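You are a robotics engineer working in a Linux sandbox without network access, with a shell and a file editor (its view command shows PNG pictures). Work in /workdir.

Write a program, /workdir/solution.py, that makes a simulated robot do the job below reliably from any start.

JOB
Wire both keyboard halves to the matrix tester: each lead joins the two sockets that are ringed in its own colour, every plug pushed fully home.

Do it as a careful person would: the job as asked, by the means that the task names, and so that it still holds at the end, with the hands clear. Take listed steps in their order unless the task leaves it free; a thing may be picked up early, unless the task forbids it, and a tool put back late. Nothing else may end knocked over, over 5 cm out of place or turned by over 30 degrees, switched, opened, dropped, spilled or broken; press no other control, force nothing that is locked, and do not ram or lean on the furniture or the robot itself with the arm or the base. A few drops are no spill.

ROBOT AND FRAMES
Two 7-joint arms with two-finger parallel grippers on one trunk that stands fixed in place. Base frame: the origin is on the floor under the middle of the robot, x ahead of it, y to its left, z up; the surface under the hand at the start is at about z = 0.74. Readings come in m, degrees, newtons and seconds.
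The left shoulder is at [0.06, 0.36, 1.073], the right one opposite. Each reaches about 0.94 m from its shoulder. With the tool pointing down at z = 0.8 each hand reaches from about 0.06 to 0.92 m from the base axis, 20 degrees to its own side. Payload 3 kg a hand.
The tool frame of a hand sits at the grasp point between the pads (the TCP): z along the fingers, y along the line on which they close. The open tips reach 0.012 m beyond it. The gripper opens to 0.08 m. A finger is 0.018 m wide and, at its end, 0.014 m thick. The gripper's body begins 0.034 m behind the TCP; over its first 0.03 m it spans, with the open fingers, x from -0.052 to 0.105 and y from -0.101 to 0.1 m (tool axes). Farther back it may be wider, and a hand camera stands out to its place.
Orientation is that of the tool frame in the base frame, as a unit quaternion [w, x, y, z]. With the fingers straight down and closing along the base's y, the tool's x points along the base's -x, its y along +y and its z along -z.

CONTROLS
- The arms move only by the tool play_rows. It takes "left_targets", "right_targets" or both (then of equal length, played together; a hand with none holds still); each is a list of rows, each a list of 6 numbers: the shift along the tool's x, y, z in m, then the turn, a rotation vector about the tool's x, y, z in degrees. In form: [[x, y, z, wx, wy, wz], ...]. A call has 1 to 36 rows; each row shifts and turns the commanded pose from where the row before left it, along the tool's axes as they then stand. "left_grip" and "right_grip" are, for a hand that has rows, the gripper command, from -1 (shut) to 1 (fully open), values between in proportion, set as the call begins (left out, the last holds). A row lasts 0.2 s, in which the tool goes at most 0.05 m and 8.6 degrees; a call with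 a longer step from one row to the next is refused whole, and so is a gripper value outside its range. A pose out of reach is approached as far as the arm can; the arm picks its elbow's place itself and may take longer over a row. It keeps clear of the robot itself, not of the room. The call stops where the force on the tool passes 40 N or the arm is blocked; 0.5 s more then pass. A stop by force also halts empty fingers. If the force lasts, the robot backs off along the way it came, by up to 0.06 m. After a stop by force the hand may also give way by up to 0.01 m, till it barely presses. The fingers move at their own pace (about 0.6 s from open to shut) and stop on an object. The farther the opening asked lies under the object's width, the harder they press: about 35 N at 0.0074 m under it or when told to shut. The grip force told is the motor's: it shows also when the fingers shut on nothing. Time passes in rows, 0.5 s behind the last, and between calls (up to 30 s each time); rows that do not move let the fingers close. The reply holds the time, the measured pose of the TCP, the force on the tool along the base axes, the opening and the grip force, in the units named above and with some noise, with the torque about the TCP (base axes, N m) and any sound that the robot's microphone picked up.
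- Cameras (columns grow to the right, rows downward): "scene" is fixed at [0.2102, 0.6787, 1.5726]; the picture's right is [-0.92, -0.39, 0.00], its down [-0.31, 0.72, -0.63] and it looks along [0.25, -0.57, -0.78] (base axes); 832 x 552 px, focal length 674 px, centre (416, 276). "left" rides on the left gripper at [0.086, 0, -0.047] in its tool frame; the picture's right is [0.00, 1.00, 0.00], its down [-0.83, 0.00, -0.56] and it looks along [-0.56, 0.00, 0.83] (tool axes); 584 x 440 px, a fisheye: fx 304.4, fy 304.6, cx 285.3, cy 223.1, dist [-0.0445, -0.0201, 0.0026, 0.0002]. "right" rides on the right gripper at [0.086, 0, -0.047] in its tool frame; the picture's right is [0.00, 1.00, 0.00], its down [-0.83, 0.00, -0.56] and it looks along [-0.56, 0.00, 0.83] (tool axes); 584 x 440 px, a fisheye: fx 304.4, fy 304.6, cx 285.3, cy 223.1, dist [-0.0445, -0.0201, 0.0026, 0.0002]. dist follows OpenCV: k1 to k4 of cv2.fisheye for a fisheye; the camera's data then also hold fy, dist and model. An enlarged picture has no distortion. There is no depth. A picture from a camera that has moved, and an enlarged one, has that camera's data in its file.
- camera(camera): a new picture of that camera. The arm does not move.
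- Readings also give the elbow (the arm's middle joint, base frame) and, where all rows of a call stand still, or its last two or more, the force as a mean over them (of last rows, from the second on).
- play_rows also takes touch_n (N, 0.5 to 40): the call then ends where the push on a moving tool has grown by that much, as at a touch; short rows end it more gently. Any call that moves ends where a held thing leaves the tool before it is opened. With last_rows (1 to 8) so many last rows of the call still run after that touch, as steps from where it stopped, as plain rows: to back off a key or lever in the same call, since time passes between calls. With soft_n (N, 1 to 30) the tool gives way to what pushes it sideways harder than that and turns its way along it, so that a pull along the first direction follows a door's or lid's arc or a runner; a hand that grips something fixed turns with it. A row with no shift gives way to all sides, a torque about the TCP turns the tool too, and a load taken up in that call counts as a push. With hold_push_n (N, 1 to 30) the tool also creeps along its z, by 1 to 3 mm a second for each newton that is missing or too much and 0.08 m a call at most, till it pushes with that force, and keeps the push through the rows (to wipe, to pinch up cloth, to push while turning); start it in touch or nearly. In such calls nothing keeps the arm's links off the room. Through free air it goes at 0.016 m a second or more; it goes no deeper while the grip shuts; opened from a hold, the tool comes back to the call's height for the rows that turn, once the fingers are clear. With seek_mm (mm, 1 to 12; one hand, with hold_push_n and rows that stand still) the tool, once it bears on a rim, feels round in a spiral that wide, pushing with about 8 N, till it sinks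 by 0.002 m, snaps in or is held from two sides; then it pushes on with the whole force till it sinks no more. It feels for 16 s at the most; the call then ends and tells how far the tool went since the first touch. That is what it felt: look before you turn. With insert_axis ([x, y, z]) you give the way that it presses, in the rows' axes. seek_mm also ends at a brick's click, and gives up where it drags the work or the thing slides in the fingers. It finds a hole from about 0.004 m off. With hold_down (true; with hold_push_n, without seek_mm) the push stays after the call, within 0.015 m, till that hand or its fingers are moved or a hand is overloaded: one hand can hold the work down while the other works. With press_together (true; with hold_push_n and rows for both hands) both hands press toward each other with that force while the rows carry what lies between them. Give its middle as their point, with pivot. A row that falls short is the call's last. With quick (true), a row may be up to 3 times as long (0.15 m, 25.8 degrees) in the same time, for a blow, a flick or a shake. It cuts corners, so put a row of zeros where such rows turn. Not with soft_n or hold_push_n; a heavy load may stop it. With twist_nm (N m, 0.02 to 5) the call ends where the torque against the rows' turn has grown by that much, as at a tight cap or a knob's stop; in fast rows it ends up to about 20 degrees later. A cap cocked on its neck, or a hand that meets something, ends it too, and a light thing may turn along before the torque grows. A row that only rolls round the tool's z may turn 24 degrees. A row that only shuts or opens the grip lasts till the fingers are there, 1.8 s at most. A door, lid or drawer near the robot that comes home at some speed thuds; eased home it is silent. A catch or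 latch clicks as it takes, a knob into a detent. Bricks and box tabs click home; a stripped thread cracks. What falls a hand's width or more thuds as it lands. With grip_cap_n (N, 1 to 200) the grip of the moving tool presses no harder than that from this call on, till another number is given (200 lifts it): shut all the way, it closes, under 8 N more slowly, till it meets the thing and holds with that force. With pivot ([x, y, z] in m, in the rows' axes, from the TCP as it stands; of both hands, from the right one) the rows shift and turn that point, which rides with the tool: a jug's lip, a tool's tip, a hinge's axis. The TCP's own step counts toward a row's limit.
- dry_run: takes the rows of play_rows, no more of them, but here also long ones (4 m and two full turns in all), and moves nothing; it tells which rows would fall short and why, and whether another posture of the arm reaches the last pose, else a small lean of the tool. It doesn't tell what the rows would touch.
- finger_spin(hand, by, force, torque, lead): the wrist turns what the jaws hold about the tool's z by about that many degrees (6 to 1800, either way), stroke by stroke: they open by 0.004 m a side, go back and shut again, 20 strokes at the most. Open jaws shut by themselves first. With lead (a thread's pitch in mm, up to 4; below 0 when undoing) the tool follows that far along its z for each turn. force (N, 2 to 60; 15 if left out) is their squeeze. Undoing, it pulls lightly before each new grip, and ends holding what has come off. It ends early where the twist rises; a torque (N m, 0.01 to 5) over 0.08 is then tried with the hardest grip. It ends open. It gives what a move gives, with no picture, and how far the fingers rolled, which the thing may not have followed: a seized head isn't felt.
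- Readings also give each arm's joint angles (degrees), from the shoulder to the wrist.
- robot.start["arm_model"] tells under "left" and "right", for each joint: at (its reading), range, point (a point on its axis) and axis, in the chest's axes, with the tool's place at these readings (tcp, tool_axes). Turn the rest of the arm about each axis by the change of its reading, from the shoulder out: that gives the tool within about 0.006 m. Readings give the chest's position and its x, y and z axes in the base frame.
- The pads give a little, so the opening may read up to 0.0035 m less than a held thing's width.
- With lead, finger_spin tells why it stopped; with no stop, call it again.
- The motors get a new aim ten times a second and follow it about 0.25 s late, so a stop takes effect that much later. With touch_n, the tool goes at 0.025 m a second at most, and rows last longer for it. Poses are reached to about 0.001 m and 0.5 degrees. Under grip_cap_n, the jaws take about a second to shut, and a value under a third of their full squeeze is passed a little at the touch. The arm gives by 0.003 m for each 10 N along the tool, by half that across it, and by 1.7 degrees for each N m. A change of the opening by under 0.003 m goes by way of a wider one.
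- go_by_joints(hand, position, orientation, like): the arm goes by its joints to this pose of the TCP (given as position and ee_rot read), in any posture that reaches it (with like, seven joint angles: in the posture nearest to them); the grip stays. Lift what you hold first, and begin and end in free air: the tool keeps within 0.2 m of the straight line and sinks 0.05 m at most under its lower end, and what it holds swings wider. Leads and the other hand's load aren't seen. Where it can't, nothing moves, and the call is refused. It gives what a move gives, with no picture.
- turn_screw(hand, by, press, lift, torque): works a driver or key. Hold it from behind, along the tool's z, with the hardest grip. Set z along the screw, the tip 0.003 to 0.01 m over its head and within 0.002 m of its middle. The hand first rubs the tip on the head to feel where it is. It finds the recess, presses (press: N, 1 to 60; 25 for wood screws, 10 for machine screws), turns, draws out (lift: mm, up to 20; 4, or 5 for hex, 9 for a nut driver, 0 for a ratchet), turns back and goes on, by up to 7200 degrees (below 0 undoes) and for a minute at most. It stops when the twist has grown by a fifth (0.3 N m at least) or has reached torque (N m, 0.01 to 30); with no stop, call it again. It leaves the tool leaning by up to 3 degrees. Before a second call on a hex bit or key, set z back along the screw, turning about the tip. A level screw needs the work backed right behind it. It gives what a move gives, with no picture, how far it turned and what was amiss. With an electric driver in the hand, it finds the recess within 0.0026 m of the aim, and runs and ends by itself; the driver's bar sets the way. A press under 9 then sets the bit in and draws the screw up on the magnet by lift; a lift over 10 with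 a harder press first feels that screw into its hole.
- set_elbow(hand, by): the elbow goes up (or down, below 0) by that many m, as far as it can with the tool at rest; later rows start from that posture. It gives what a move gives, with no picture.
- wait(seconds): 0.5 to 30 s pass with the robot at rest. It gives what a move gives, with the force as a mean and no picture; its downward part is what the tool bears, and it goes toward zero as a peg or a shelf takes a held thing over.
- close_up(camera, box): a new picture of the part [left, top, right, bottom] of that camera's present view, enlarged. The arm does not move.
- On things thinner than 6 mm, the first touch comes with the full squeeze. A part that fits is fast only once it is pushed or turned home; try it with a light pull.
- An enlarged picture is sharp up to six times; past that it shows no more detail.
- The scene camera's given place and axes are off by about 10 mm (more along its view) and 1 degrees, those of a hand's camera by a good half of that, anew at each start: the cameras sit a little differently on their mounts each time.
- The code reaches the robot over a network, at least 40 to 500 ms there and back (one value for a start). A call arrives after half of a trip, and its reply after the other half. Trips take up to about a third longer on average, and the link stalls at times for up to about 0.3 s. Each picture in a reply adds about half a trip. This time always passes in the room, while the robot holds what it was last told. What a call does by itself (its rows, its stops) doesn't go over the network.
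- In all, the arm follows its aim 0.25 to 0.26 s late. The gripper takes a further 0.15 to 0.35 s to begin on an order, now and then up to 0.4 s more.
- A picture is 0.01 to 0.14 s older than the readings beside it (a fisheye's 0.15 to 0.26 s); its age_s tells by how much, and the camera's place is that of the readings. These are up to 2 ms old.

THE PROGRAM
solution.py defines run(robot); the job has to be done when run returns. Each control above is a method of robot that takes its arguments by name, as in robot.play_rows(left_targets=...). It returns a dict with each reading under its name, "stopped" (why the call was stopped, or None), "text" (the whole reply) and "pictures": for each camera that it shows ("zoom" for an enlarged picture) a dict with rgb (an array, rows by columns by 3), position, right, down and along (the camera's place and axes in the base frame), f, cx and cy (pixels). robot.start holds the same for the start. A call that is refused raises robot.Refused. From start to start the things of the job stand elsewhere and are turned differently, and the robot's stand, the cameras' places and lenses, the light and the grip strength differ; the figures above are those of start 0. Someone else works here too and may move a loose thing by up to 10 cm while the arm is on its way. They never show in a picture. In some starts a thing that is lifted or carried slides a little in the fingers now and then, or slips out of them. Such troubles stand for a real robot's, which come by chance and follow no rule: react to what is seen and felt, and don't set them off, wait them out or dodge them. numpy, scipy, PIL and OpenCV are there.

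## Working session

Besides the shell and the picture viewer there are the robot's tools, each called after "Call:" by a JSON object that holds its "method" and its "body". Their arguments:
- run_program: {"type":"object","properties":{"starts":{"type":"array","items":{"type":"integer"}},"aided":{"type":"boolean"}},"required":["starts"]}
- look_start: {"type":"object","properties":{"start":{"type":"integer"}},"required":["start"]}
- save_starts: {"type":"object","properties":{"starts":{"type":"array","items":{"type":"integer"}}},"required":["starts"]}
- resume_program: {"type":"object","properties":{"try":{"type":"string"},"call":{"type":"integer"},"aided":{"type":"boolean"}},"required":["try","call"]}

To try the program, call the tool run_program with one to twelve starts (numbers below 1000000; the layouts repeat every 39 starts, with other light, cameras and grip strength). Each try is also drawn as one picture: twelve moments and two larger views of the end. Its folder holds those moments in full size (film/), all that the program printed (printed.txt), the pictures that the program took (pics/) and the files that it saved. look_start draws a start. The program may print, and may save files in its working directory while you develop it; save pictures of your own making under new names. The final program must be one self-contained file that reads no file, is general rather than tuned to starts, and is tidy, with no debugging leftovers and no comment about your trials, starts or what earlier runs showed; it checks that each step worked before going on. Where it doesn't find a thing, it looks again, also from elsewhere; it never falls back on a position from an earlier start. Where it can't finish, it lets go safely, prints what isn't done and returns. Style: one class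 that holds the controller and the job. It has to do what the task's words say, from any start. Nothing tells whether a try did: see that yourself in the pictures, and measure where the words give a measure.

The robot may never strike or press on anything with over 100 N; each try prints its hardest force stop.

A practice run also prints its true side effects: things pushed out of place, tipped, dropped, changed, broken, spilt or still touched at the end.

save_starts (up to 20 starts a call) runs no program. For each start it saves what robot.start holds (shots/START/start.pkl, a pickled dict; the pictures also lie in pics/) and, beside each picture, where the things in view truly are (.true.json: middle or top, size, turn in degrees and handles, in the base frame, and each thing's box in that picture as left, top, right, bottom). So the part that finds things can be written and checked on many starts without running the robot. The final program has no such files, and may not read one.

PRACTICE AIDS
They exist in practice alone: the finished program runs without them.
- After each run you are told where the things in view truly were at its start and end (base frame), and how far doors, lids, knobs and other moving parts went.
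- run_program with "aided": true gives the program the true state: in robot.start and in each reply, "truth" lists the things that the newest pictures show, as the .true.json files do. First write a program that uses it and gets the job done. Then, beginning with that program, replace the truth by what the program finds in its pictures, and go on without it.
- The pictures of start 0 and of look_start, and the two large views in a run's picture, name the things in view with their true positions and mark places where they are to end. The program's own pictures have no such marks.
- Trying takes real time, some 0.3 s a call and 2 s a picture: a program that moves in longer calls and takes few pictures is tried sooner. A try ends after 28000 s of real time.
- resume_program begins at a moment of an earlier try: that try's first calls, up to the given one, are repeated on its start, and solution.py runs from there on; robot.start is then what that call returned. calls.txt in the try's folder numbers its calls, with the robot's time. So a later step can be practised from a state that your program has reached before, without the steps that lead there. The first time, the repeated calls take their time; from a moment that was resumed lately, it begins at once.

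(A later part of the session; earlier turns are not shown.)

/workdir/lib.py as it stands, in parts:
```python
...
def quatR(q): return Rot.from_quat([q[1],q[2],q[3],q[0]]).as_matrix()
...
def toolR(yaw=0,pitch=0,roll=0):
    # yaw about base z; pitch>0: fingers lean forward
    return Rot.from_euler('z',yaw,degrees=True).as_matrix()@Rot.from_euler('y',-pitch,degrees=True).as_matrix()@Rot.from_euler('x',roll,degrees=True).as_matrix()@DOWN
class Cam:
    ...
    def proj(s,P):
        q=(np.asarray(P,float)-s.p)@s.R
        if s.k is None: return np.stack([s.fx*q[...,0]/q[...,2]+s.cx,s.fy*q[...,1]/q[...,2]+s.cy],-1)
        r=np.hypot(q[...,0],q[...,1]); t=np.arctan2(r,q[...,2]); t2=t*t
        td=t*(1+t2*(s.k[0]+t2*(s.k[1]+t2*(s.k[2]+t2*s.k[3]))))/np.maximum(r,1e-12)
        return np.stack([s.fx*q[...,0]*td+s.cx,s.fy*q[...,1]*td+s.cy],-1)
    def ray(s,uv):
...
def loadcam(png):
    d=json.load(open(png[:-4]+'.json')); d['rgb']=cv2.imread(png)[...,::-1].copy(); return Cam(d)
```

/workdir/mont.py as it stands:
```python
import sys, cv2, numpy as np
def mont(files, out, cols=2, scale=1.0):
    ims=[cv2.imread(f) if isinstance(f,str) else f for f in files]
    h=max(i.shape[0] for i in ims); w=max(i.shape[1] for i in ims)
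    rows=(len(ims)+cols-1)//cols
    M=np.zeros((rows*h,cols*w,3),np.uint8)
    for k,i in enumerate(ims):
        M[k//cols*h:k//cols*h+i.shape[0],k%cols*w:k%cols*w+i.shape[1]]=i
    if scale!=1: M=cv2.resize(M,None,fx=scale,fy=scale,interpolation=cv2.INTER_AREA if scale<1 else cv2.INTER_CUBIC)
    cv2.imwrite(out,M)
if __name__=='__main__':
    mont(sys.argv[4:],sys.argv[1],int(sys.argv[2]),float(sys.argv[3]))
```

```bash
cd /workdir; ls runs/003_start0 runs/003_start0/pics; cut -c1-400 runs/003_start0/printed.txt; cat runs/003_start0/calls.txt | cut -c1-150 | head -8
```

```text
runs/003_start0:
calls.txt
film
film.png
pics
printed.txt
solution.py

runs/003_start0/pics:
000_left.json
000_left.png
000_right.json
000_right.png
000_scene.json
000_scene.png
002_left.json
002_left.png
003_zoom.json
003_zoom.png
005_left.json
005_left.png
006_zoom.json
006_zoom.png
007_zoom.json
007_zoom.png
008_zoom.json
008_zoom.png
012_left.json
012_left.png
013_zoom.json
013_zoom.png
014_scene.json
014_scene.png
018_right.json
018_right.png
019_zoom.json
019_zoom.png
021_right.json
021_right.png
025_right.json
025_right.png
026_zoom.json
026_zoom.png
/workdir/runs/003_start0 2 ['Refused', 'start']
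truth0 ['red lead', 'red plug', 'red plug', 'orange lead', 'orange plug', 'orange plug', 'yellow lead', 'yellow plug', 'yellow plug', 'green lead', 'green plug', 'green plug', 'blue lead', 'blue plug', 'blue plug', 'purple lead']
t=1.8 left [0.6018, 0.2092, 0.8609] [0.0, 0.0, 1.0, 0.0] F [0.5, -0.8, 1.0] T [0.02, 0.0, 0.02] w 0.0798 0.0 stop None [] 1.7s
time_s: 1.8
left_position: [0.6018, 0.2092, 0.8609]
left_ee_rot: [0.0, 0.0, 1.0, 0.0]
left_force: [0.5, -0.8, 1.0]
left_wrist_torque: [0.02, 0.0, 0.02]
left_width: 0.0798
left_grip_force: 0.0
left_joint angles: [11.7, 21.0, 3.8, 124.7, -2.4, 34.3, 17.1]
left_elbow: [0.2462, 0.3168, 1.3377]
right_position: [0.6021, -0.3139, 1.106]
right_ee_rot: [0.0, 0.0, 1.0, 0.0]
right_force: [-0.8, 0.7, 0.4]
right_wrist_torque: [-0.02, 0.02, -0.01]
right_width: 0.08
right_grip_force: 0.0
right_joint angles: [4.1, -2.0, 0.8, 115.7, 0.0, 66.3, 4.9]
right_elbow: [0.1323, -0.3554, 1.392]
left joints allow a turn about the tool's z of: [260.0, -140.0]
chest position: [-0.0001, 0.0001, 1.0728]
chest axes: [[1.0, 0.0, 0.0002], [0.0, 1.0, 0.0], [-0.0002, 0.0, 1.0]]
dict_keys(['stopped', 'text', 'time_s', 'left_position', 'left_ee_rot', 'left_force', 'left_wrist_torque', 'left_width', 'left_grip_force', 'left_joint angles', 'left_elbow', 'right_position', 'right_ee_rot', 'right_force', 'right_wrist_torque', 'right_width', 'right_grip_force', 'right_joint angles', 'right_elbow', "left joints allow a turn about the tool's z of", 'chest position', 'chest axes', 
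pic left None 2.0s [('left', (440, 584, 3), 304.4, 0.211)]
taken
[{'name': 'red lead', 'centre': [0.518, 0.162, 0.743], 'corners': [[0.514, 0.01, 0.746], [0.523, 0.314, 0.746], [0.523, 0.314, 0.746], [0.514, 0.01, 0.746]], 'top_z': 0.746}, {'name': 'red plug', 'centre': [0.514, -0.013, 0.746], 'size': [0.012, 0.012, 0.05], 'yaw': -2.0, 'tilt': 90, 'foot_top_z': [0.74, 0.752]}, {'name': 'red plug', 'centre': [0.523, 0.337, 0.746], 'size': [0.012, 0.012, 0.05], '
pic left [200, 100, 380, 280] 1.7s [('zoom', (584, 584, 3), 889.4, 0.188)]
2.92 times; it has an f, cx and cy of its own
[{'name': 'red lead', 'centre': [0.518, 0.162, 0.743], 'corners': [[0.514, 0.01, 0.746], [0.523, 0.314, 0.746], [0.523, 0.314, 0.746], [0.514, 0.01, 0.746]], 'top_z': 0.746}, {'name': 'red plug', 'centre': [0.514, -0.013, 0.746], 'size': [0.012, 0.012, 0.05], 'yaw': -2.0, 'tilt': 90, 'foot_top_z': [0.74, 0.752]}, {'name': 'red plug', 'centre': [0.523, 0.337, 0.746], 'size': [0.012, 0.012, 0.05], '
t=3.0 left [0.6193, 0.2113, 0.8004] [-0.001, 0.0, 1.0, 0.0] F [0.0, 0.7, -0.3] T [0.03, 0.0, 0.0] w 0.0798 0.1 stop None [] 0.7s
pic left None 1.7s [('left', (440, 584, 3), 304.4, 0.206)]
['red lead', 'red plug', 'red plug', 'orange lead', 'orange plug', 'orange plug', 'yellow lead', 'yellow plug', 'yellow plug', 'green lead', 'green plug', 'green plug', 'blue lead', 'blue plug', 'blue plug', 'purple lead']
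pic left [190, 230, 380, 380] 1.7s [('zoom', (584, 584, 3), 799.1, 0.186)]
[{'name': 'red lead', 'centre': [0.518, 0.162, 0.743], 'corners': [[0.514, 0.01, 0.746], [0.523, 0.314, 0.746], [0.523, 0.314, 0.746], [0.514, 0.01, 0.746]], 'top_z': 0.746}, {'name': 'red plug', 'centre': [0.514, -0.013, 0.746], 'size': [0.012, 0.012, 0.05], 'yaw': -2.0, 'tilt': 90, 'foot_top_z': [0.74, 0.752]}, {'name': 'red plug', 'centre': [0.523, 0.337, 0.746], 'size': [0.012, 0.012, 0.05], '
pic left [240, 280, 340, 355] 1.6s [('zoom', (584, 584, 3), 1627.7, 0.196)]
[{'name': 'red lead', 'centre': [0.518, 0.162, 0.743], 'corners': [[0.514, 0.01, 0.746], [0.523, 0.314, 0.746], [0.523, 0.314, 0.746], [0.514, 0.01, 0.746]], 'top_z': 0.746}, {'name': 'red plug', 'centre': [0.514, -0.013, 0.746], 'size': [0.012, 0.012, 0.05], 'yaw': -2.0, 'tilt': 90, 'foot_top_z': [0.74, 0.752]}, {'name': 'red plug', 'centre': [0.523, 0.337, 0.746], 'size': [0.012, 0.012, 0.05], '
pic scene [180, 60, 480, 260] 1.4s [('zoom', (552, 832, 3), 1860.3, 0.12)]
t=4.5 left [0.6189, 0.2098, 0.8986] [0.0, 0.0, 1.0, 0.0] F [-0.2, -0.9, -1.5] T [0.01, 0.04, 0.01] w 0.0798 0.1 stop None [] 0.9s
t=7.4 left [0.5612, 0.3593, 0.8606] [-0.002, 0.709, -0.705, 0.003] F [-0.6, 0.2, 1.2] T [0.02, -0.01, -0.01] w 0.0798 0.0 stop None [] 1.9s
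pic left None 3.0s [('left', (440, 584, 3), 304.4, 0.199)]
['red lead', 'red plug', 'red plug', 'orange lead', 'orange plug', 'orange plug', 'yellow lead', 'yellow plug', 'yellow plug', 'green lead', 'green plug', 'green plug', 'blue lead', 'blue plug', 'blue plug', 'purple lead']
pic left [200, 150, 380, 300] 1.6s [('zoom', (584, 584, 3), 929.6, 0.213)]
pic scene None 1.5s [('scene', (552, 832, 3), 674.0, 0.113)]
t=10.7 left [0.5988, 0.3013, 0.8997] [-0.001, 0.004, 1.0, 0.002] F [0.0, 0.7, -0.4] T [0.04, 0.0, 0.04] w 0.0798 0.0 stop None [] 2.3s
t=13.2 right [0.6168, -0.0594, 0.829] [0.0, 0.001, 1.0, -0.001] F [-0.5, 0.9, 0.2] T [0.01, -0.02, 0.01] w 0.08 0.1 stop None [] 1.7s
pic right None 2.2s [('right', (440, 584, 3), 304.4, 0.184)]
['red lead', 'red plug', 'red plug', 'orange lead', 'orange plug', 'orange plug', 'yellow lead', 'yellow plug', 'yellow plug', 'green lead', 'green plug', 'green plug', 'blue lead', 'blue plug', 'purple lead', 'purple plug']
pic right [100, 180, 480, 380] 1.5s [('zoom', (584, 584, 3), 336.5, 0.184)]
t=15.4 right [0.6254, -0.3104, 0.8292] [0.001, -0.003, 1.0, 0.002] F [0.1, 0.3, -0.4] T [-0.04, 0.02, 0.02] w 0.08 0.0 stop None [] 1.5s
pic right None 1.8s [('right', (440, 584, 3), 304.4, 0.179)]
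['red lead', 'red plug', 'red plug', 'orange lead', 'orange plug', 'orange plug', 'yellow lead', 'yellow plug', 'yellow plug', 'green lead', 'green plug', 'green plug', 'blue lead', 'blue plug', 'blue plug', 'purple lead']
t=18.4 right [0.5996, -0.1999, 0.9508] [0.0, -0.706, 0.708, -0.001] F [-0.1, 0.2, -0.4] T [0.01, -0.01, 0.0] w 0.08 0.0 stop None [] 1.8s
t=20.2 left [0.6002, 0.0991, 0.9005] [0.0, 0.001, 1.0, 0.001] F [0.7, 0.2, 0.2] T [-0.06, 0.0, 0.02] w 0.0163 0.1 stop None [] 2.1s
pic right None 1.9s [('right', (440, 584, 3), 304.4, 0.173)]
pic right [150, 250, 430, 440] 1.9s [('zoom', (584, 584, 3), 436.6, 0.173)]
left hand would fall short: row 1 (row 1: joint 7 at its end (1 is at the shoulder); short by 0.002 m and 35.0 degrees; another posture of the arm reaches the last pose)
{'stopped': None, 'text': 'left hand would fall short: row 1 (row 1: the arm is stretched; short by 0.085 m and 0.0 degrees; no clear posture reaches the last pose from here)', 'left hand would fall short': 'row 1 (row 1: the arm is stretched; short by 0.085 m and 0.0 degrees; no clear posture reaches the last pose from here)', 'truth': [{'name': 'red lead', 'centre': [0.518, 0.162, 0.743], 'corne
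1 1.8 s play_rows
2 1.8 s camera
3 1.9 s close_up
4 3.0 s play_rows
5 3.0 s camera
6 3.1 s close_up
7 3.2 s close_up
8 3.3 s close_up
```

```bash
cd /workdir/runs/003_start0/pics; python3 ../../../mont.py ../../../view/a.png 3 1 002_left.png 003_zoom.png 005_left.png 006_zoom.png 007_zoom.png 012_left.png;  python3 ../../../mont.py ../../../view/b.png 3 1 013_zoom.png 018_right.png 019_zoom.png 021_right.png 025_right.png 026_zoom.png; cat 007_zoom.json 005_left.json
```

```text
{"position": [0.5345, 0.2105, 0.8475], "right": [0.0003, 1.0, -0.0], "down": [0.8274, -0.0003, 0.5615], "along": [0.5615, -0.0002, -0.8274], "f": 1627.7, "cx": 263.9, "cy": -247.8, "age_s": 0.196}{"position": [0.5346, 0.2104, 0.8477], "right": [0.0004, 1.0, -0.0], "down": [0.8278, -0.0004, 0.561], "along": [0.561, -0.0002, -0.8278], "f": 304.4, "cx": 285.3, "cy": 223.1, "fy": 304.6, "dist": [-0.0445, -0.0201, 0.0026, 0.0002], "model": "fisheye", "age_s": 0.206}
```

View /workdir/view/a.png

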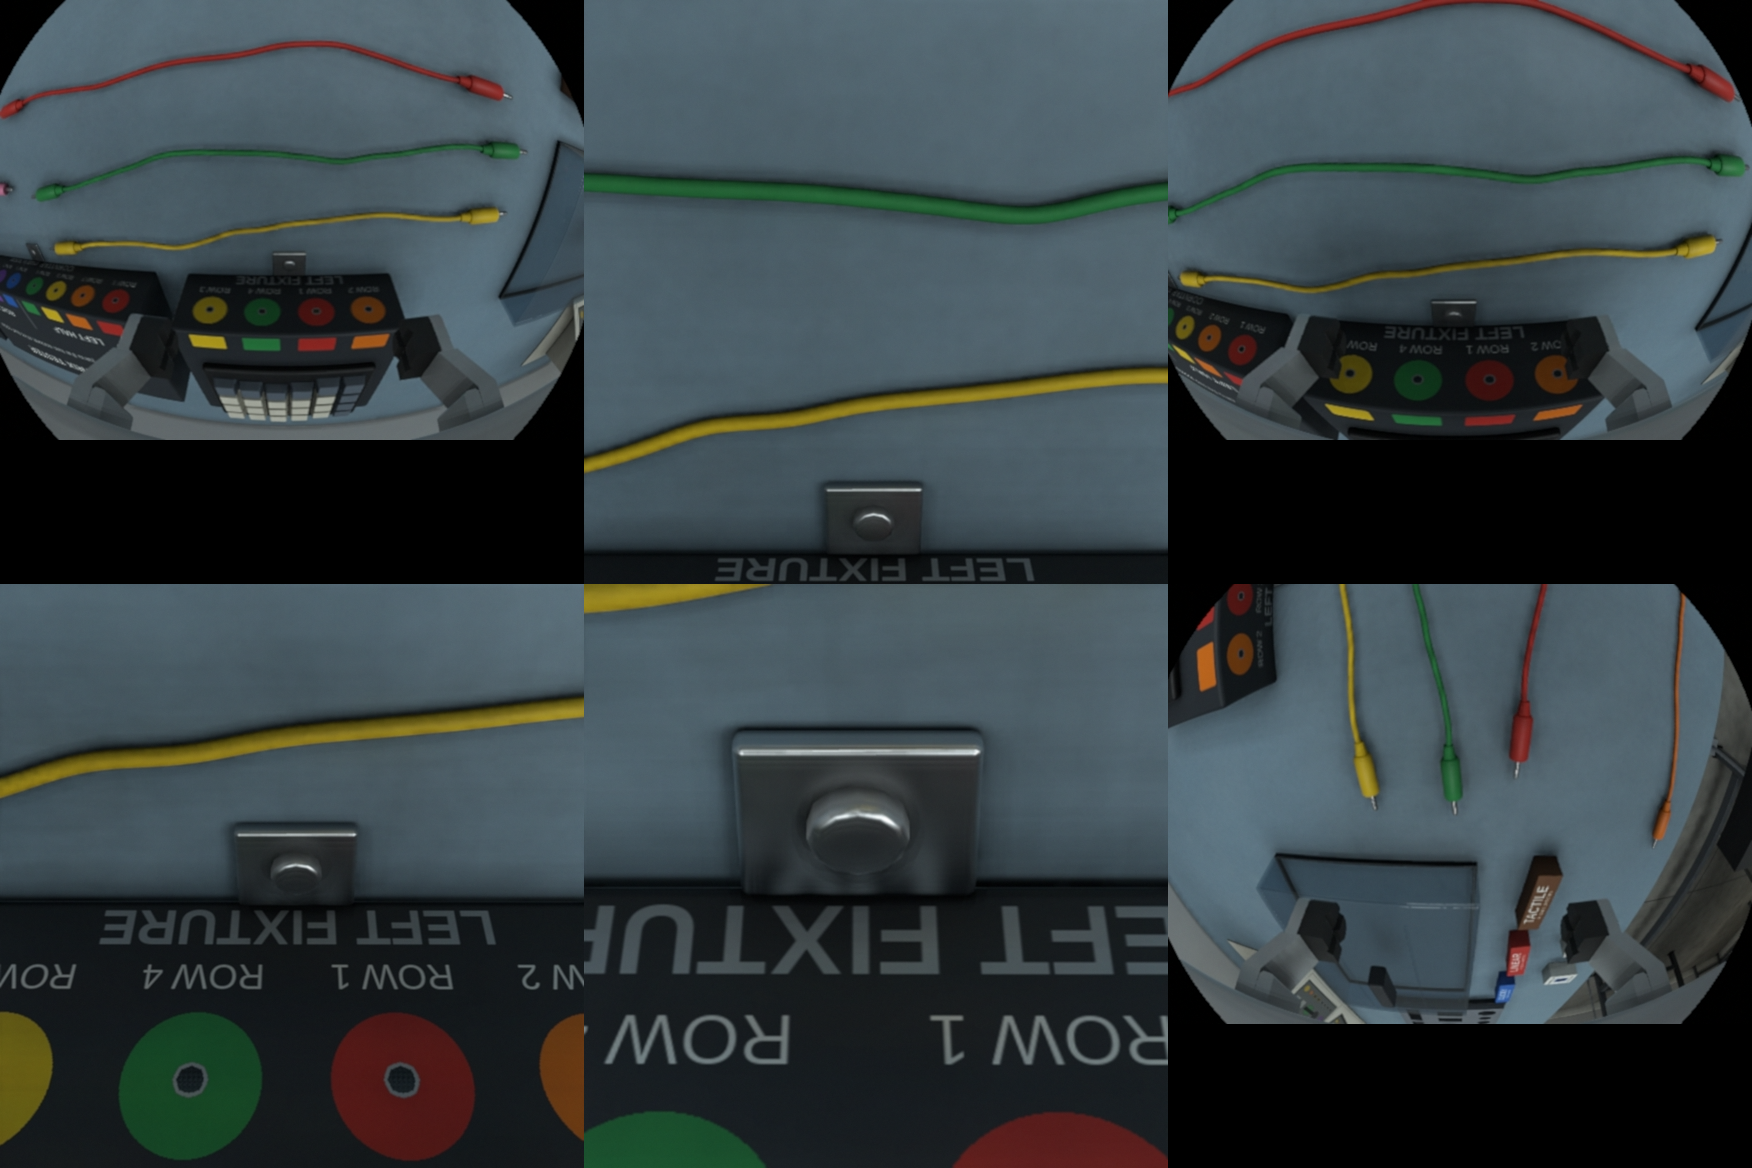

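View /workdir/view/b.png

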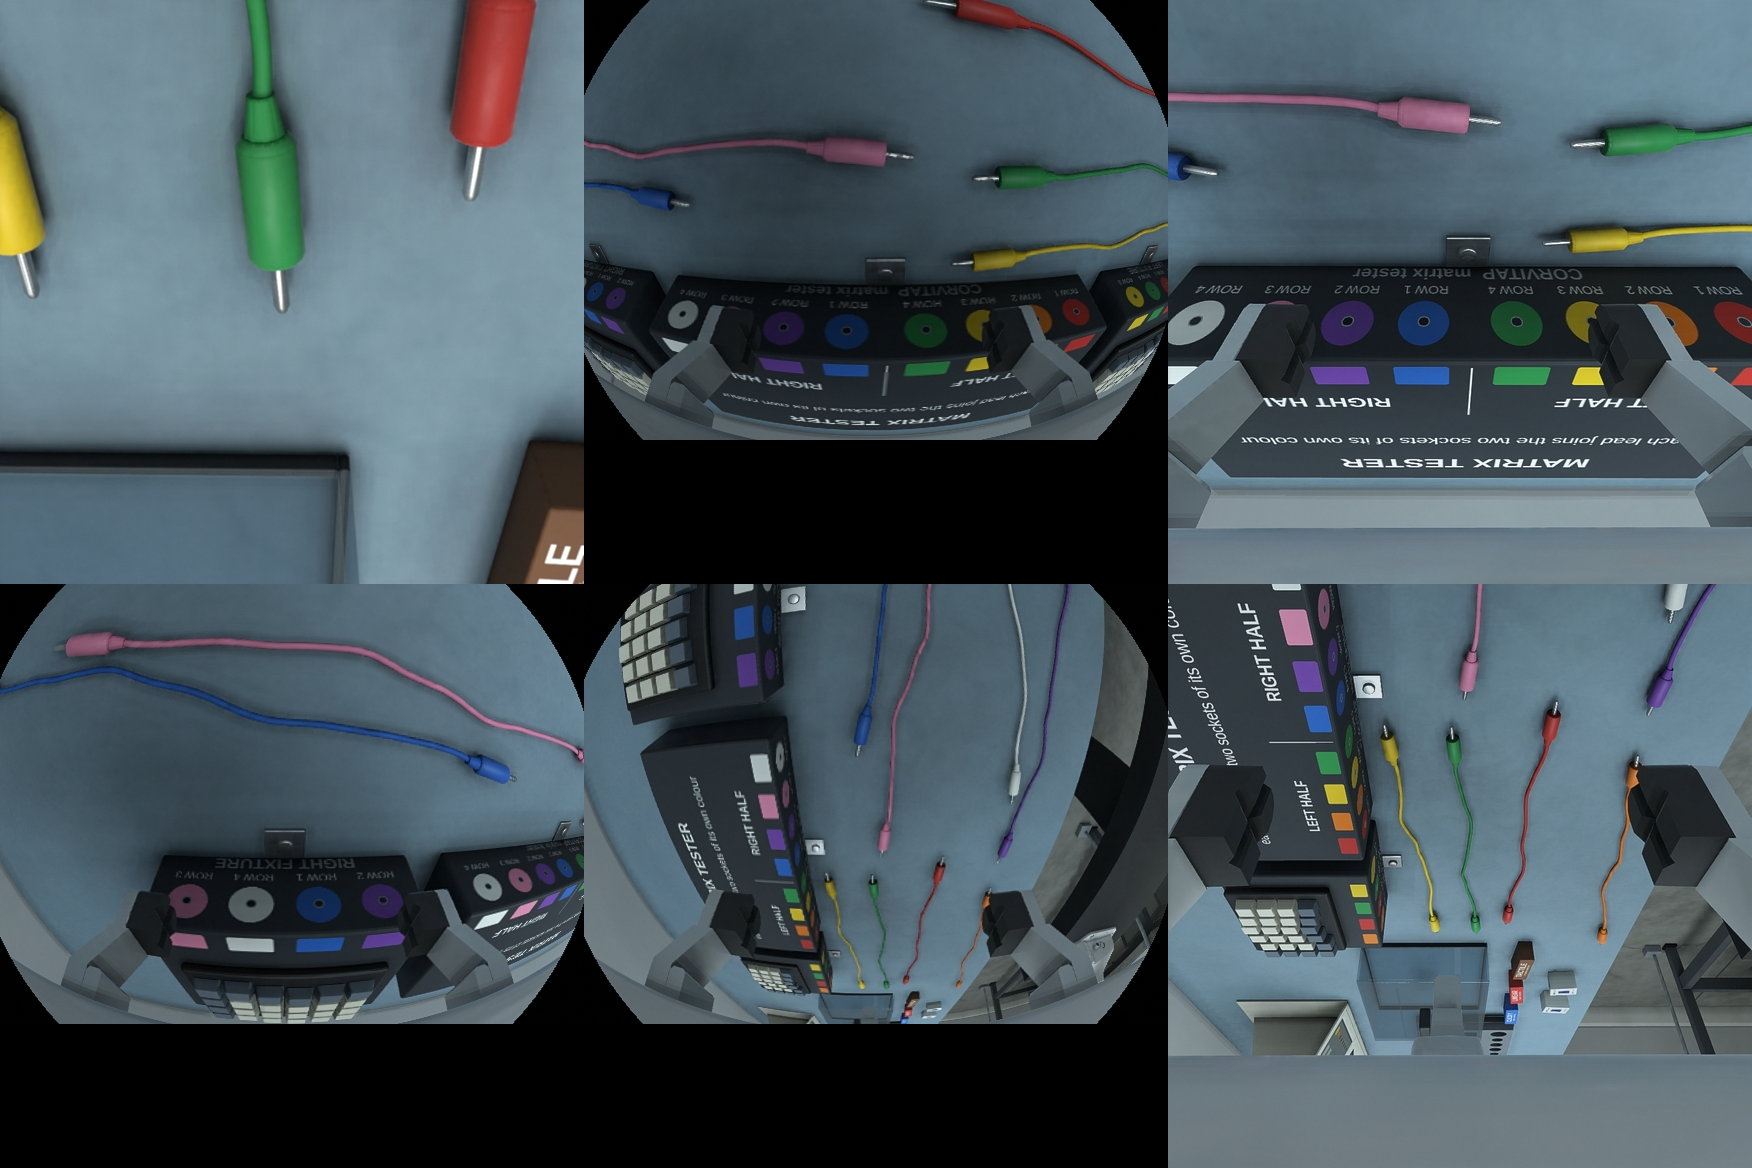

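```bash
cd /workdir; cat > t1.py <<'E'
from lib import *
from scipy.optimize import least_squares
P='runs/003_start0/pics/'
def blob(c,uv,r=45):
    im=cv2.GaussianBlur(c.rgb.astype(np.float32),(0,0),0.7); u,v=map(int,uv)
    ref=im[v,u+int(r)] if False else None
def tri(obs):
    A=np.zeros((3,3));b=np.zeros(3)
    for c,uv in obs:
        d=c.ray(uv); M=np.eye(3)-np.outer(d,d); A+=M; b+=M@c.p
    X=np.linalg.solve(A,b); return X,[np.round(c.proj(X)-uv,1) for c,uv in obs]
c0,c2,c5,c6,c12=[loadcam(P+n+'.png') for n in ['000_left','002_left','005_left','006_zoom','012_left']]
for n,o in dict(y=[(c2,(210,309)),(c5,(182,374))],g=[(c2,(262,311)),(c6,(190,496))],r=[(c2,(316,311)),(c6,(402,496)),(c12,(73,12))],o=[(c2,(368,308)),(c5,(389,374)),(c12,(73,69))],
   pg=[(c0,(284,178)),(c2,(261,344)),(c5,(249,420))],po=[(c0,(340,178)),(c2,(370,341)),(c5,(389,413)),(c12,(38,81))]).items():
    print(n,*tri(o))
def plane(c,o,a,b,w,h,res):
    U,V=np.meshgrid(np.arange(w)*res,np.arange(h)*res)
    uv=c.proj(np.array(o)+U[...,None]*np.array(a)+V[...,None]*np.array(b)).astype(np.float32)
    return cv2.remap(c.rgb,uv[...,0],uv[...,1],cv2.INTER_CUBIC)
z=loadcam(P+'013_zoom.png')
a=plane(z,(0.59,0.40,0.746),(0,-1,0),(-1,0,0),800,500,0.0001)
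b=plane(c6,(0.683,0.255,0.79),(0,-1,0),(0,0,-1),800,500,0.0001)
for im in (a,b):
    for x in range(0,800,50): im[:8+8*(x%100==0),x]=255
    for y in range(0,500,50): im[y,:8+8*(y%100==0)]=255
cv2.imwrite('view/a.png',np.hstack([a,b])[...,::-1])
E
python3 t1.py
```

```text
y [0.6722569  0.15793998 0.78123203] [array([-0.1, -0.1]), array([0.2, 0.1])]
g [0.67787865 0.19249277 0.77682123] [array([-0., -0.]), array([0., 0.])]
r [0.6743939  0.22976287 0.7776533 ] [array([ 1.6, -2.4]), array([ 4.6, -5.4]), array([-3.7, -1.7])]
o [0.67265993 0.26486412 0.77955689] [array([ 1.2, -1. ]), array([ 2.4, -2.8]), array([-3.7, -2.3])]
pg [0.6859891  0.19316568 0.79917659] [array([-1.3, -0.2]), array([1. , 0.5]), array([1.9, 0. ])]
po [0.68501997 0.26517436 0.79857235] [array([-0.7, -0.6]), array([ 0.8, -1.4]), array([ 2.2, -2.5]), array([-5. ,  0.6])]
```

View /workdir/view/a.png

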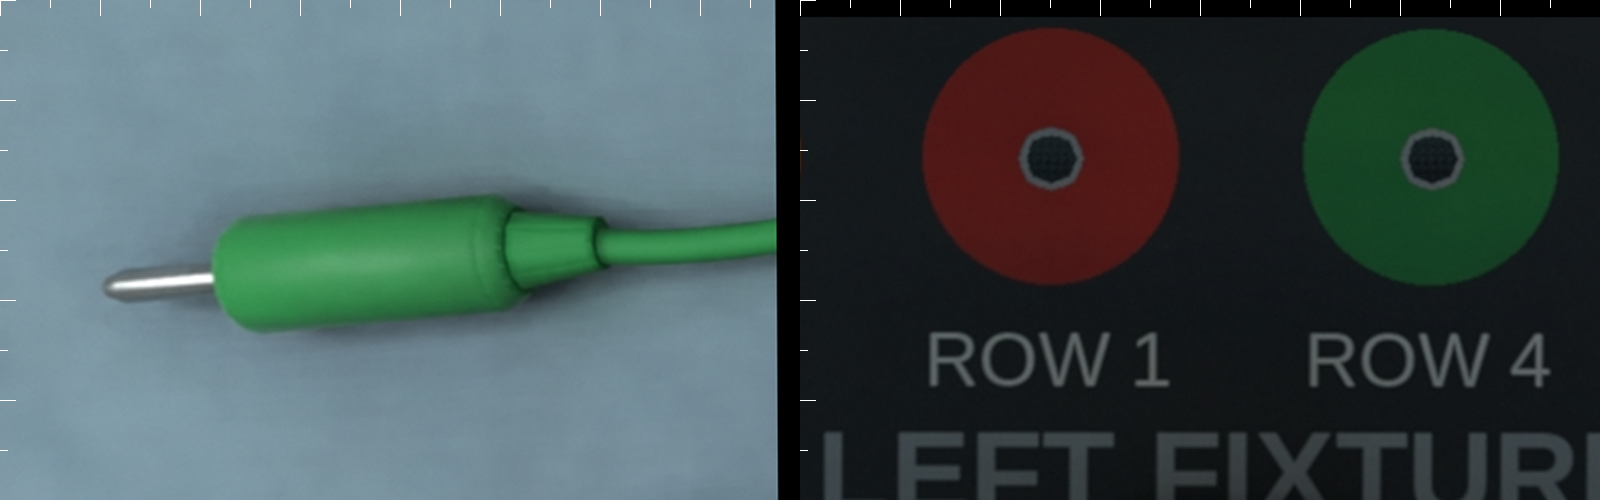

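```bash
cd /workdir; cat > devlib.py <<'E'
class Dev:
    def __init__(s,robot):
        s.r=robot; s.last=dict(robot.start); s.log=[]; s.n=0
        s.cmd={h:s.pose(h) for h in ('left','right')}
    def note(s,rep,tag=''):
        s.n+=1
        s.last.update({k:v for k,v in rep.items() if k!='pictures'}); return rep
    def pose(s,h): return np.array(s.last[h+'_position'],float),quatR(s.last[h+'_ee_rot'])
    def rows(s,p0,R0,p,R,step=0.04,turn=8.0,nmin=1):
        rv=Rot.from_matrix(R0.T@R).as_rotvec()
        n=max(nmin,int(np.ceil(max(np.linalg.norm(p-p0)/step,np.degrees(np.linalg.norm(rv))/turn))))
        out=[]
        for i in range(n):
            Ri=R0@Rot.from_rotvec(rv*i/n).as_matrix()
            out.append([float(v) for v in np.r_[Ri.T@(p-p0)/n,np.degrees(rv)/n]])
        return out
    def show(s,h,rep,t=None):
        p,R=s.pose(h)
        print('#%d t=%.1f'%(s.n,rep['time_s']),h,rep[h+'_position'],'err mm',np.round((p-s.cmd[h][0])*1e3,1),'deg',np.round(np.degrees(Rot.from_matrix(R@s.cmd[h][1].T).as_rotvec()),1),'F',rep[h+'_force'],'T',rep[h+'_wrist_torque'],'w',rep[h+'_width'],rep[h+'_grip_force'],'stop',rep['stopped'],'' if t is None else '%.1fs'%(time.time()-t))
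        for l in rep['text'].split('\n'):
            if not l.startswith(('time_s','left_','right_','chest','left joints','right joints')): print('    >>',l)
    def play(s,h,rows,grip=None,**kw):
        a={h+'_targets':rows}
        if grip is not None: a[h+'_grip']=grip
        t=time.time()
        rep=s.note(s.r.play_rows(**a,**kw))
        p,R=s.cmd[h]
        for r in rows:
            p=p+R@np.array(r[:3]); R=R@Rot.from_rotvec(np.radians(r[3:])).as_matrix()
        s.cmd[h]=(p,R)
        s.show(h,rep,t)
        if rep['stopped'] or np.linalg.norm(p-s.pose(h)[0])>0.01 or 'hold_push_n' in kw: s.cmd[h]=s.pose(h); print('    resync')
        return rep
    def wait(s,h,sec=0.5):
        rep=s.note(s.r.wait(seconds=sec)); s.show(h,rep); return rep
    def move(s,h,p,R=None,grip=None,step=0.04,nmin=1,still=0,**kw):
        rows=s.rows(*s.cmd[h],np.array(p,float),s.cmd[h][1] if R is None else R,step,nmin=nmin)+[[0.]*6]*still
        for i in range(0,len(rows),36): rep=s.play(h,rows[i:i+36],grip,**kw)
        return rep
    def pic(s,c,box=None):
        t=time.time()
        rep=s.note(s.r.camera(camera=c) if box is None else s.r.close_up(camera=c,box=box))
        print('#%d pic'%s.n,c,box,'%.1fs'%(time.time()-t),[k for k in rep if k not in('pictures','text','truth','stopped')])
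        return rep
    def truth(s,name):
        print('    truth',[(t['centre'],t.get('yaw'),t.get('tilt')) for t in s.last.get('truth',[]) if t['name']==name])
E
cat > body.py <<'E'
def look(d,h,target,yaw,pitch,dist,elev):
    R=toolR(yaw,pitch)
    a=np.radians(yaw); e=np.radians(elev)
    cam=np.array(target)-dist*np.array([np.cos(a)*np.cos(e),np.sin(a)*np.cos(e),-np.sin(e)])
    d.move(h,cam-R@np.array([0.086,0,-0.047]),R,still=2)
    d.pic(h)
def run(robot):
    d=Dev(robot)
    d.move('left',[0.55,0.15,0.90],toolR())
    d.wait('left');d.wait('left');d.wait('left',2)
    V=[(0,0,.25,45),(40,0,.22,45),(-40,0,.22,45),(0,25,.2,35),(0,-20,.25,60),(0,10,.17,40)]
    for v in V: look(d,'left',(0.675,0.16,0.776),*v)
    d.move('left',[0.5,0.35,0.95],toolR())
    for v in V: look(d,'right',(0.67,-0.24,0.776),*v)
    d.move('right',[0.5,-0.3,0.95],toolR())
    c=np.array([0.617,0.361,0.746]); R=toolR(95)
    d.move('left',c+[0,0,0.1],R,grip=-0.3,still=2)
    d.pic('left')
    d.move('left',c+[0,0,0.02],R,still=2)
    d.pic('left',[215,260,355,400])
    d.move('left',c+[0,0,-0.002],R,step=0.002,touch_n=3)
    d.wait('left')
    d.move('left',d.cmd['left'][0]+[0,0,0.002],R,still=2)
    d.pic('left',[215,290,355,430])
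    d.play('left',[[0]*6],grip=-1)
    d.pic('left',[215,290,355,430]); d.truth('yellow plug')
    d.move('left',c+[0,0,0.08],R,still=2)
    d.pic('left',[215,290,355,430]); d.truth('yellow plug')
    d.pic('left')
    d.move('left',[0.58,0.16,0.83],toolR(0),still=2)
    d.pic('left'); d.truth('yellow plug')
    d.move('left',[0.625,0.158,0.783],toolR(0),still=2)
    d.pic('left'); d.truth('yellow plug')
    d.pic('left',[215,290,355,430])
    d.move('right',[0.56,-0.10,0.86],toolR(80,0),still=2)
    d.pic('right')
    d.pic('right',[180,320,300,440])
    d.pic('scene')
E
cat lib.py devlib.py body.py > solution.py
```

```text
(no output)
```

Call:
{"method": "run_program", "body": {"starts": [0], "aided": true}}

```text
start 0: the program ran to its end; ended at 57 s after 52 calls; force stops 0; side effects: rig yellow b is still touched; picture: runs/004_start0/film.png
truly, at the start (base frame, m): red lead middle [0.518, 0.162, 0.743]; red plug middle [0.514, -0.013, 0.746], turned -2.0 degrees; red plug middle [0.523, 0.337, 0.746], turned -2.0 degrees; orange lead middle [0.41, 0.226, 0.743]; orange plug middle [0.43, 0.052, 0.746], turned 6.0 degrees; orange plug middle [0.39, 0.4, 0.746], turned 6.0 degrees; yellow lead middle [0.633, 0.187, 0.743]; yellow plug middle [0.65, 0.013, 0.746], turned 5.0 degrees; yellow plug middle [0.617, 0.361, 0.746], turned 5.0 degrees; green lead middle [0.579, 0.19, 0.743]; green plug middle [0.594, 0.016, 0.746], turned 2.0 degrees; green plug middle [0.563, 0.364, 0.746], turned 5.0 degrees; blue lead middle [0.57, -0.359, 0.743]; blue plug middle [0.606, -0.188, 0.746], turned -12.0 degrees; blue plug middle [0.533, -0.531, 0.746], turned -12.0 degrees; purple lead middle [0.421, -0.221, 0.743]
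truly, at the end (base frame, m): red lead middle [0.518, 0.162, 0.743]; red plug middle [0.514, -0.013, 0.746], turned -2.0 degrees; red plug middle [0.523, 0.337, 0.746], turned -2.0 degrees; orange lead middle [0.41, 0.226, 0.743]; orange plug middle [0.43, 0.052, 0.746], turned 6.0 degrees; orange plug middle [0.39, 0.4, 0.746], turned 6.0 degrees; yellow lead middle [0.561, 0.101, 0.754]; yellow plug middle [0.656, -0.01, 0.746], turned -138.0 degrees; yellow plug middle [0.624, 0.158, 0.774], turned -85.0 degrees; green lead middle [0.579, 0.19, 0.743]; green plug middle [0.594, 0.016, 0.746], turned 6.0 degrees; green plug middle [0.563, 0.364, 0.746], turned 5.0 degrees; blue lead middle [0.57, -0.359, 0.743]; blue plug middle [0.606, -0.188, 0.746], turned -12.0 degrees; purple lead middle [0.421, -0.221, 0.743]; purple plug middle [0.435, -0.046, 0.746], turned -5.0 degrees
4.1 left [0.6166, 0.3605, 0.7525] err mm [-0.4 -0.5  8.5] deg [-0.   0.2  0.1] F [-0.2, -0.1, -0.7] T [0.03, -0.02, -0.02] w 0.0281 0.1 stop stopped in row 9 (left hand): the force on the tool changed by as much as was asked; the commanded pose now lies on the row's line, as far along as the tool got 1.7s
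    >> stopped in row 9 (left hand): the force on the tool changed by as much as was asked; the commanded pose now lies on the row's line, as far along as the tool got
    resync
#36 t=45.1 left [0.6159, 0.36, 0.7523] err mm [-0.7 -0.5 -0.2] deg [0. 0. 0.] F [0.3, 1.0, 0.6] T [-0.01, 0.03, -0.04] w 0.0281 0.0 stop None 
#37 t=46.3 left [0.6154, 0.361, 0.7543] err mm [-1.2  0.5 -0.2] deg [-0.   0.2  0.1] F [0.2, -0.4, -0.1] T [0.03, -0.05, 0.01] w 0.0281 0.0 stop None 1.1s
#38 pic left [215, 290, 355, 430] 2.0s ['3.00 times; it has an f, cx and cy of its own']
#39 t=47.5 left [0.6153, 0.3609, 0.7543] err mm [-1.3  0.4 -0.2] deg [ 0.2 -0.3  0.1] F [-0.1, -0.1, 0.0] T [0.0, 0.01, 0.0] w 0.0108 35.2 stop None 1.5s
#40 pic left [215, 290, 355, 430] 2.0s ['3.00 times; it has an f, cx and cy of its own']
    truth [([0.65, 0.013, 0.746], 5.0, 90), ([0.615, 0.361, 0.746], 4.0, 90)]
#41 t=49.0 left [0.6168, 0.3606, 0.8251] err mm [-0.2 -0.4 -0.9] deg [ 0.  -0.2  0.1] F [-0.3, -0.1, -0.2] T [0.02, 0.01, 0.01] w 0.0108 35.0 stop None 2.6s
#42 pic left [215, 290, 355, 430] 2.0s ['3.00 times; it has an f, cx and cy of its own']
    truth [([0.649, 0.023, 0.746], 4.0, 90), ([0.617, 0.361, 0.817], -10.0, 90)]
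#43 pic left None 2.0s ['taken']
#44 t=52.5 left [0.5787, 0.1592, 0.8287] err mm [-1.3 -0.8 -1.3] deg [-0.1 -0.2  0.2] F [0.2, 0.3, 0.2] T [-0.01, 0.0, 0.02] w 0.0107 35.2 stop None 7.6s
#45 pic left None 2.0s ['taken']
    truth [([0.656, -0.01, 0.746], -138.0, 90), ([0.579, 0.159, 0.82], -84.0, 90)]
#46 t=54.0 left [0.6236, 0.158, 0.7825] err mm [-1.4 -0.  -0.5] deg [-0.1 -0.2  0.2] F [0.6, 0.3, -0.7] T [-0.01, 0.03, -0.05] w 0.0107 34.5 stop None 4.3s
#47 pic left None 2.0s ['taken']
    truth [([0.656, -0.01, 0.746], -138.0, 90), ([0.624, 0.158, 0.774], -84.0, 90)]
#48 pic left [215, 290, 355, 430] 2.1s ['3.00 times; it has an f, cx and cy of its own']
#49 t=57.1 right [0.5596, -0.0998, 0.8626] err mm [-0.4  0.2  2.6] deg [-0.2  0.  -0.1] F [0.1, -0.6, -0.4] T [-0.03, 0.0, -0.01] w 0.08 0.2 stop None 4.8s
#50 pic right None 2.4s ['taken']
#51 pic right [180, 320, 300, 440] 2.0s ['3.00 times; it has an f, cx and cy of its own']
#52 pic scene None 1.9s ['taken']
```

```bash
cd /workdir; cut -c1-300 $(ls -d runs/* | tail -1)/printed.txt | grep -v "^truth"
```

```text
#1 t=1.8 left [0.5507, 0.1499, 0.8997] err mm [ 0.7 -0.1 -0.3] deg [0. 0. 0.] F [0.6, -0.7, 0.9] T [0.0, 0.01, 0.02] w 0.0798 0.0 stop None 1.8s
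#2 t=2.9 left [0.5511, 0.1497, 0.9] err mm [ 1.1 -0.3  0. ] deg [0. 0. 0.] F [0.2, -0.1, -0.5] T [-0.01, -0.01, 0.02] w 0.0798 0.0 stop None 
#3 t=4.0 left [0.5511, 0.1497, 0.9] err mm [ 1.1 -0.3  0. ] deg [0. 0. 0.] F [-0.1, -0.8, -0.4] T [0.02, -0.01, 0.01] w 0.0798 0.0 stop None 
#4 t=6.5 left [0.5511, 0.1497, 0.9] err mm [ 1.1 -0.3  0. ] deg [0. 0. 0.] F [0.3, -0.6, -0.2] T [0.03, -0.03, -0.01] w 0.0798 0.0 stop None 
#5 t=7.7 left [0.5853, 0.1604, 0.9049] err mm [ 1.1  0.4 -0.9] deg [0. 0. 0.] F [-0.2, 0.0, 0.2] T [0.03, 0.01, -0.02] w 0.0798 0.1 stop None 1.9s
#6 pic left None 2.2s ['taken']
#7 t=9.7 left [0.6218, 0.1155, 0.884] err mm [ 0.1  0.2 -0.6] deg [-0.2 -0.2  0.1] F [0.2, -0.1, 0.5] T [0.0, 0.0, 0.01] w 0.0798 0.0 stop None 1.4s
#8 pic left None 2.3s ['taken']
#9 t=13.0 left [0.6219, 0.2038, 0.8846] err mm [ 0.2 -0.9  0. ] deg [-0.  -0.1  0.1] F [-0.3, 0.5, 0.9] T [0.02, 0.04, 0.01] w 0.0798 0.1 stop None 2.3s
#10 pic left None 2.5s ['taken']
#11 t=15.2 left [0.6087, 0.1601, 0.8846] err mm [-0.3  0.1  0.1] deg [ 0.  -0.1 -0.1] F [0.3, -0.1, 1.0] T [-0.02, -0.01, 0.01] w 0.0798 0.0 stop None 1.9s
#12 pic left None 2.1s ['taken']
#13 t=17.5 left [0.6136, 0.1592, 0.9187] err mm [-1.1 -0.8 -0.2] deg [ 0.1 -0.1 -0.1] F [-0.1, -0.2, 1.8] T [0.02, 0.01, 0.0] w 0.0798 0.1 stop None 1.6s
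#14 pic left None 2.1s ['taken']
#15 t=19.3 left [0.6372, 0.1602, 0.8543] err mm [-0.4  0.2  0.4] deg [0.1 0.2 0.1] F [0.3, 0.6, -0.3] T [0.0, 0.02, -0.02] w 0.0798 0.0 stop None 1.4s
#16 pic left None 2.3s ['taken']
#17 t=21.4 left [0.4996, 0.349, 0.9491] err mm [-0.4 -1.  -0.9] deg [-0.2 -0.2  0. ] F [0.2, 0.1, 0.9] T [0.02, 0.02, 0.01] w 0.0798 0.0 stop None 1.9s
#18 t=23.5 right [0.5796, -0.2402, 0.9057] err mm [ 0.4 -0.2 -0.1] deg [0. 0. 0.] F [-0.1, -1.1, 0.0] T [-0.01, -0.02, -0.04] w 0.08 0.1 stop None 1.8s
#19 pic right None 1.9s ['taken']
#20 t=25.6 right [0.6178, -0.285, 0.8846] err mm [ 1.1 -0.3  0. ] deg [ 0.2 -0.2 -0. ] F [0.1, -0.7, 0.0] T [0.02, 0.01, 0.01] w 0.08 0.1 stop None 1.6s
#21 pic right None 2.2s ['taken']
#22 t=28.8 right [0.6177, -0.1956, 0.8852] err mm [ 1.  -0.3  0.6] deg [ 0.2  0.2 -0.1] F [0.5, -0.5, -0.7] T [0.02, 0.0, -0.02] w 0.08 0.1 stop None 1.9s
#23 pic right None 1.8s ['taken']
#24 t=31.1 right [0.6043, -0.241, 0.8839] err mm [ 0.3 -1.  -0.6] deg [ 0.1  0.2 -0.1] F [0.2, -0.7, -0.5] T [0.04, 0.01, -0.01] w 0.08 0.1 stop None 1.4s
#25 pic right None 2.2s ['taken']
#26 t=33.3 right [0.6109, -0.2401, 0.9188] err mm [ 1.2 -0.1 -0.1] deg [0.1 0.  0.1] F [1.0, 1.0, 0.2] T [0.0, 0.04, -0.01] w 0.08 0.1 stop None 1.4s
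#27 pic right None 1.8s ['taken']
#28 t=35.2 right [0.6329, -0.2406, 0.8551] err mm [ 0.3 -0.6  1.2] deg [-0.   0.1  0.1] F [0.0, 0.1, -0.4] T [0.03, 0.02, 0.02] w 0.08 0.1 stop None 1.2s
#29 pic right None 1.8s ['taken']
#30 t=36.8 right [0.4996, -0.3007, 0.9504] err mm [-0.4 -0.7  0.4] deg [ 0.2 -0.1  0.1] F [-0.4, -0.3, -1.1] T [0.03, 0.04, 0.0] w 0.08 0.0 stop None 1.2s
#31 t=40.2 left [0.6157, 0.3621, 0.8441] err mm [-1.3  1.1 -1.9] deg [-0.   0.2  0.1] F [0.2, -0.1, 0.4] T [-0.01, -0.02, 0.0] w 0.0281 0.1 stop None 3.0s
#32 pic left None 2.3s ['taken']
#33 t=41.6 left [0.6156, 0.3618, 0.7663] err mm [-1.4  0.8  0.3] deg [-0.   0.2  0.1] F [-0.3, 0.6, -0.3] T [0.0, 0.0, 0.01] w 0.0281 0.0 stop None 1.1s
#34 pic left [215, 260, 355, 400] 1.9s ['3.38 times; it has an f, cx and cy of its own']
#35 t=44.1 left [0.6166, 0.3605, 0.7525] err mm [-0.4 -0.5  8.5] deg [-0.   0.2  0.1] F [-0.2, -0.1, -0.7] T [0.03, -0.02, -0.02] w 0.0281 0.1 stop stopped in row 9 (left hand): the force on the tool changed by as much as was asked; the commanded pose now lies on the row's line, as far along as the 
    >> stopped in row 9 (left hand): the force on the tool changed by as much as was asked; the commanded pose now lies on the row's line, as far along as the tool got
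    resync
#36 t=45.1 left [0.6159, 0.36, 0.7523] err mm [-0.7 -0.5 -0.2] deg [0. 0. 0.] F [0.3, 1.0, 0.6] T [-0.01, 0.03, -0.04] w 0.0281 0.0 stop None 
#37 t=46.3 left [0.6154, 0.361, 0.7543] err mm [-1.2  0.5 -0.2] deg [-0.   0.2  0.1] F [0.2, -0.4, -0.1] T [0.03, -0.05, 0.01] w 0.0281 0.0 stop None 1.1s
#38 pic left [215, 290, 355, 430] 2.0s ['3.00 times; it has an f, cx and cy of its own']
#39 t=47.5 left [0.6153, 0.3609, 0.7543] err mm [-1.3  0.4 -0.2] deg [ 0.2 -0.3  0.1] F [-0.1, -0.1, 0.0] T [0.0, 0.01, 0.0] w 0.0108 35.2 stop None 1.5s
#40 pic left [215, 290, 355, 430] 2.0s ['3.00 times; it has an f, cx and cy of its own']
    truth [([0.65, 0.013, 0.746], 5.0, 90), ([0.615, 0.361, 0.746], 4.0, 90)]
#41 t=49.0 left [0.6168, 0.3606, 0.8251] err mm [-0.2 -0.4 -0.9] deg [ 0.  -0.2  0.1] F [-0.3, -0.1, -0.2] T [0.02, 0.01, 0.01] w 0.0108 35.0 stop None 2.6s
#42 pic left [215, 290, 355, 430] 2.0s ['3.00 times; it has an f, cx and cy of its own']
    truth [([0.649, 0.023, 0.746], 4.0, 90), ([0.617, 0.361, 0.817], -10.0, 90)]
#43 pic left None 2.0s ['taken']
#44 t=52.5 left [0.5787, 0.1592, 0.8287] err mm [-1.3 -0.8 -1.3] deg [-0.1 -0.2  0.2] F [0.2, 0.3, 0.2] T [-0.01, 0.0, 0.02] w 0.0107 35.2 stop None 7.6s
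#45 pic left None 2.0s ['taken']
    truth [([0.656, -0.01, 0.746], -138.0, 90), ([0.579, 0.159, 0.82], -84.0, 90)]
#46 t=54.0 left [0.6236, 0.158, 0.7825] err mm [-1.4 -0.  -0.5] deg [-0.1 -0.2  0.2] F [0.6, 0.3, -0.7] T [-0.01, 0.03, -0.05] w 0.0107 34.5 stop None 4.3s
#47 pic left None 2.0s ['taken']
    truth [([0.656, -0.01, 0.746], -138.0, 90), ([0.624, 0.158, 0.774], -84.0, 90)]
#48 pic left [215, 290, 355, 430] 2.1s ['3.00 times; it has an f, cx and cy of its own']
#49 t=57.1 right [0.5596, -0.0998, 0.8626] err mm [-0.4  0.2  2.6] deg [-0.2  0.  -0.1] F [0.1, -0.6, -0.4] T [-0.03, 0.0, -0.01] w 0.08 0.2 stop None 4.8s
#50 pic right None 2.4s ['taken']
#51 pic right [180, 320, 300, 440] 2.0s ['3.00 times; it has an f, cx and cy of its own']
#52 pic scene None 1.9s ['taken']
```

```bash
cd /workdir/runs/004_start0/pics; ls | grep png | tr '\n' ' '; python3 ../../../mont.py ../../../view/a.png 3 1 03[3-9]*.png 04[0-4]*.png;  python3 ../../../mont.py ../../../view/b.png 3 1 04[5-9]*.png 05[0-9]*.png
```

```text
000_left.png 000_right.png 000_scene.png 007_left.png 009_left.png 012_left.png 014_left.png 016_left.png 019_left.png 022_right.png 025_right.png 027_right.png 030_right.png 032_right.png 034_right.png 038_left.png 040_zoom.png 045_zoom.png 047_zoom.png 049_zoom.png 050_left.png 053_left.png 055_left.png 056_zoom.png 059_right.png 060_zoom.png 061_scene.png 
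```

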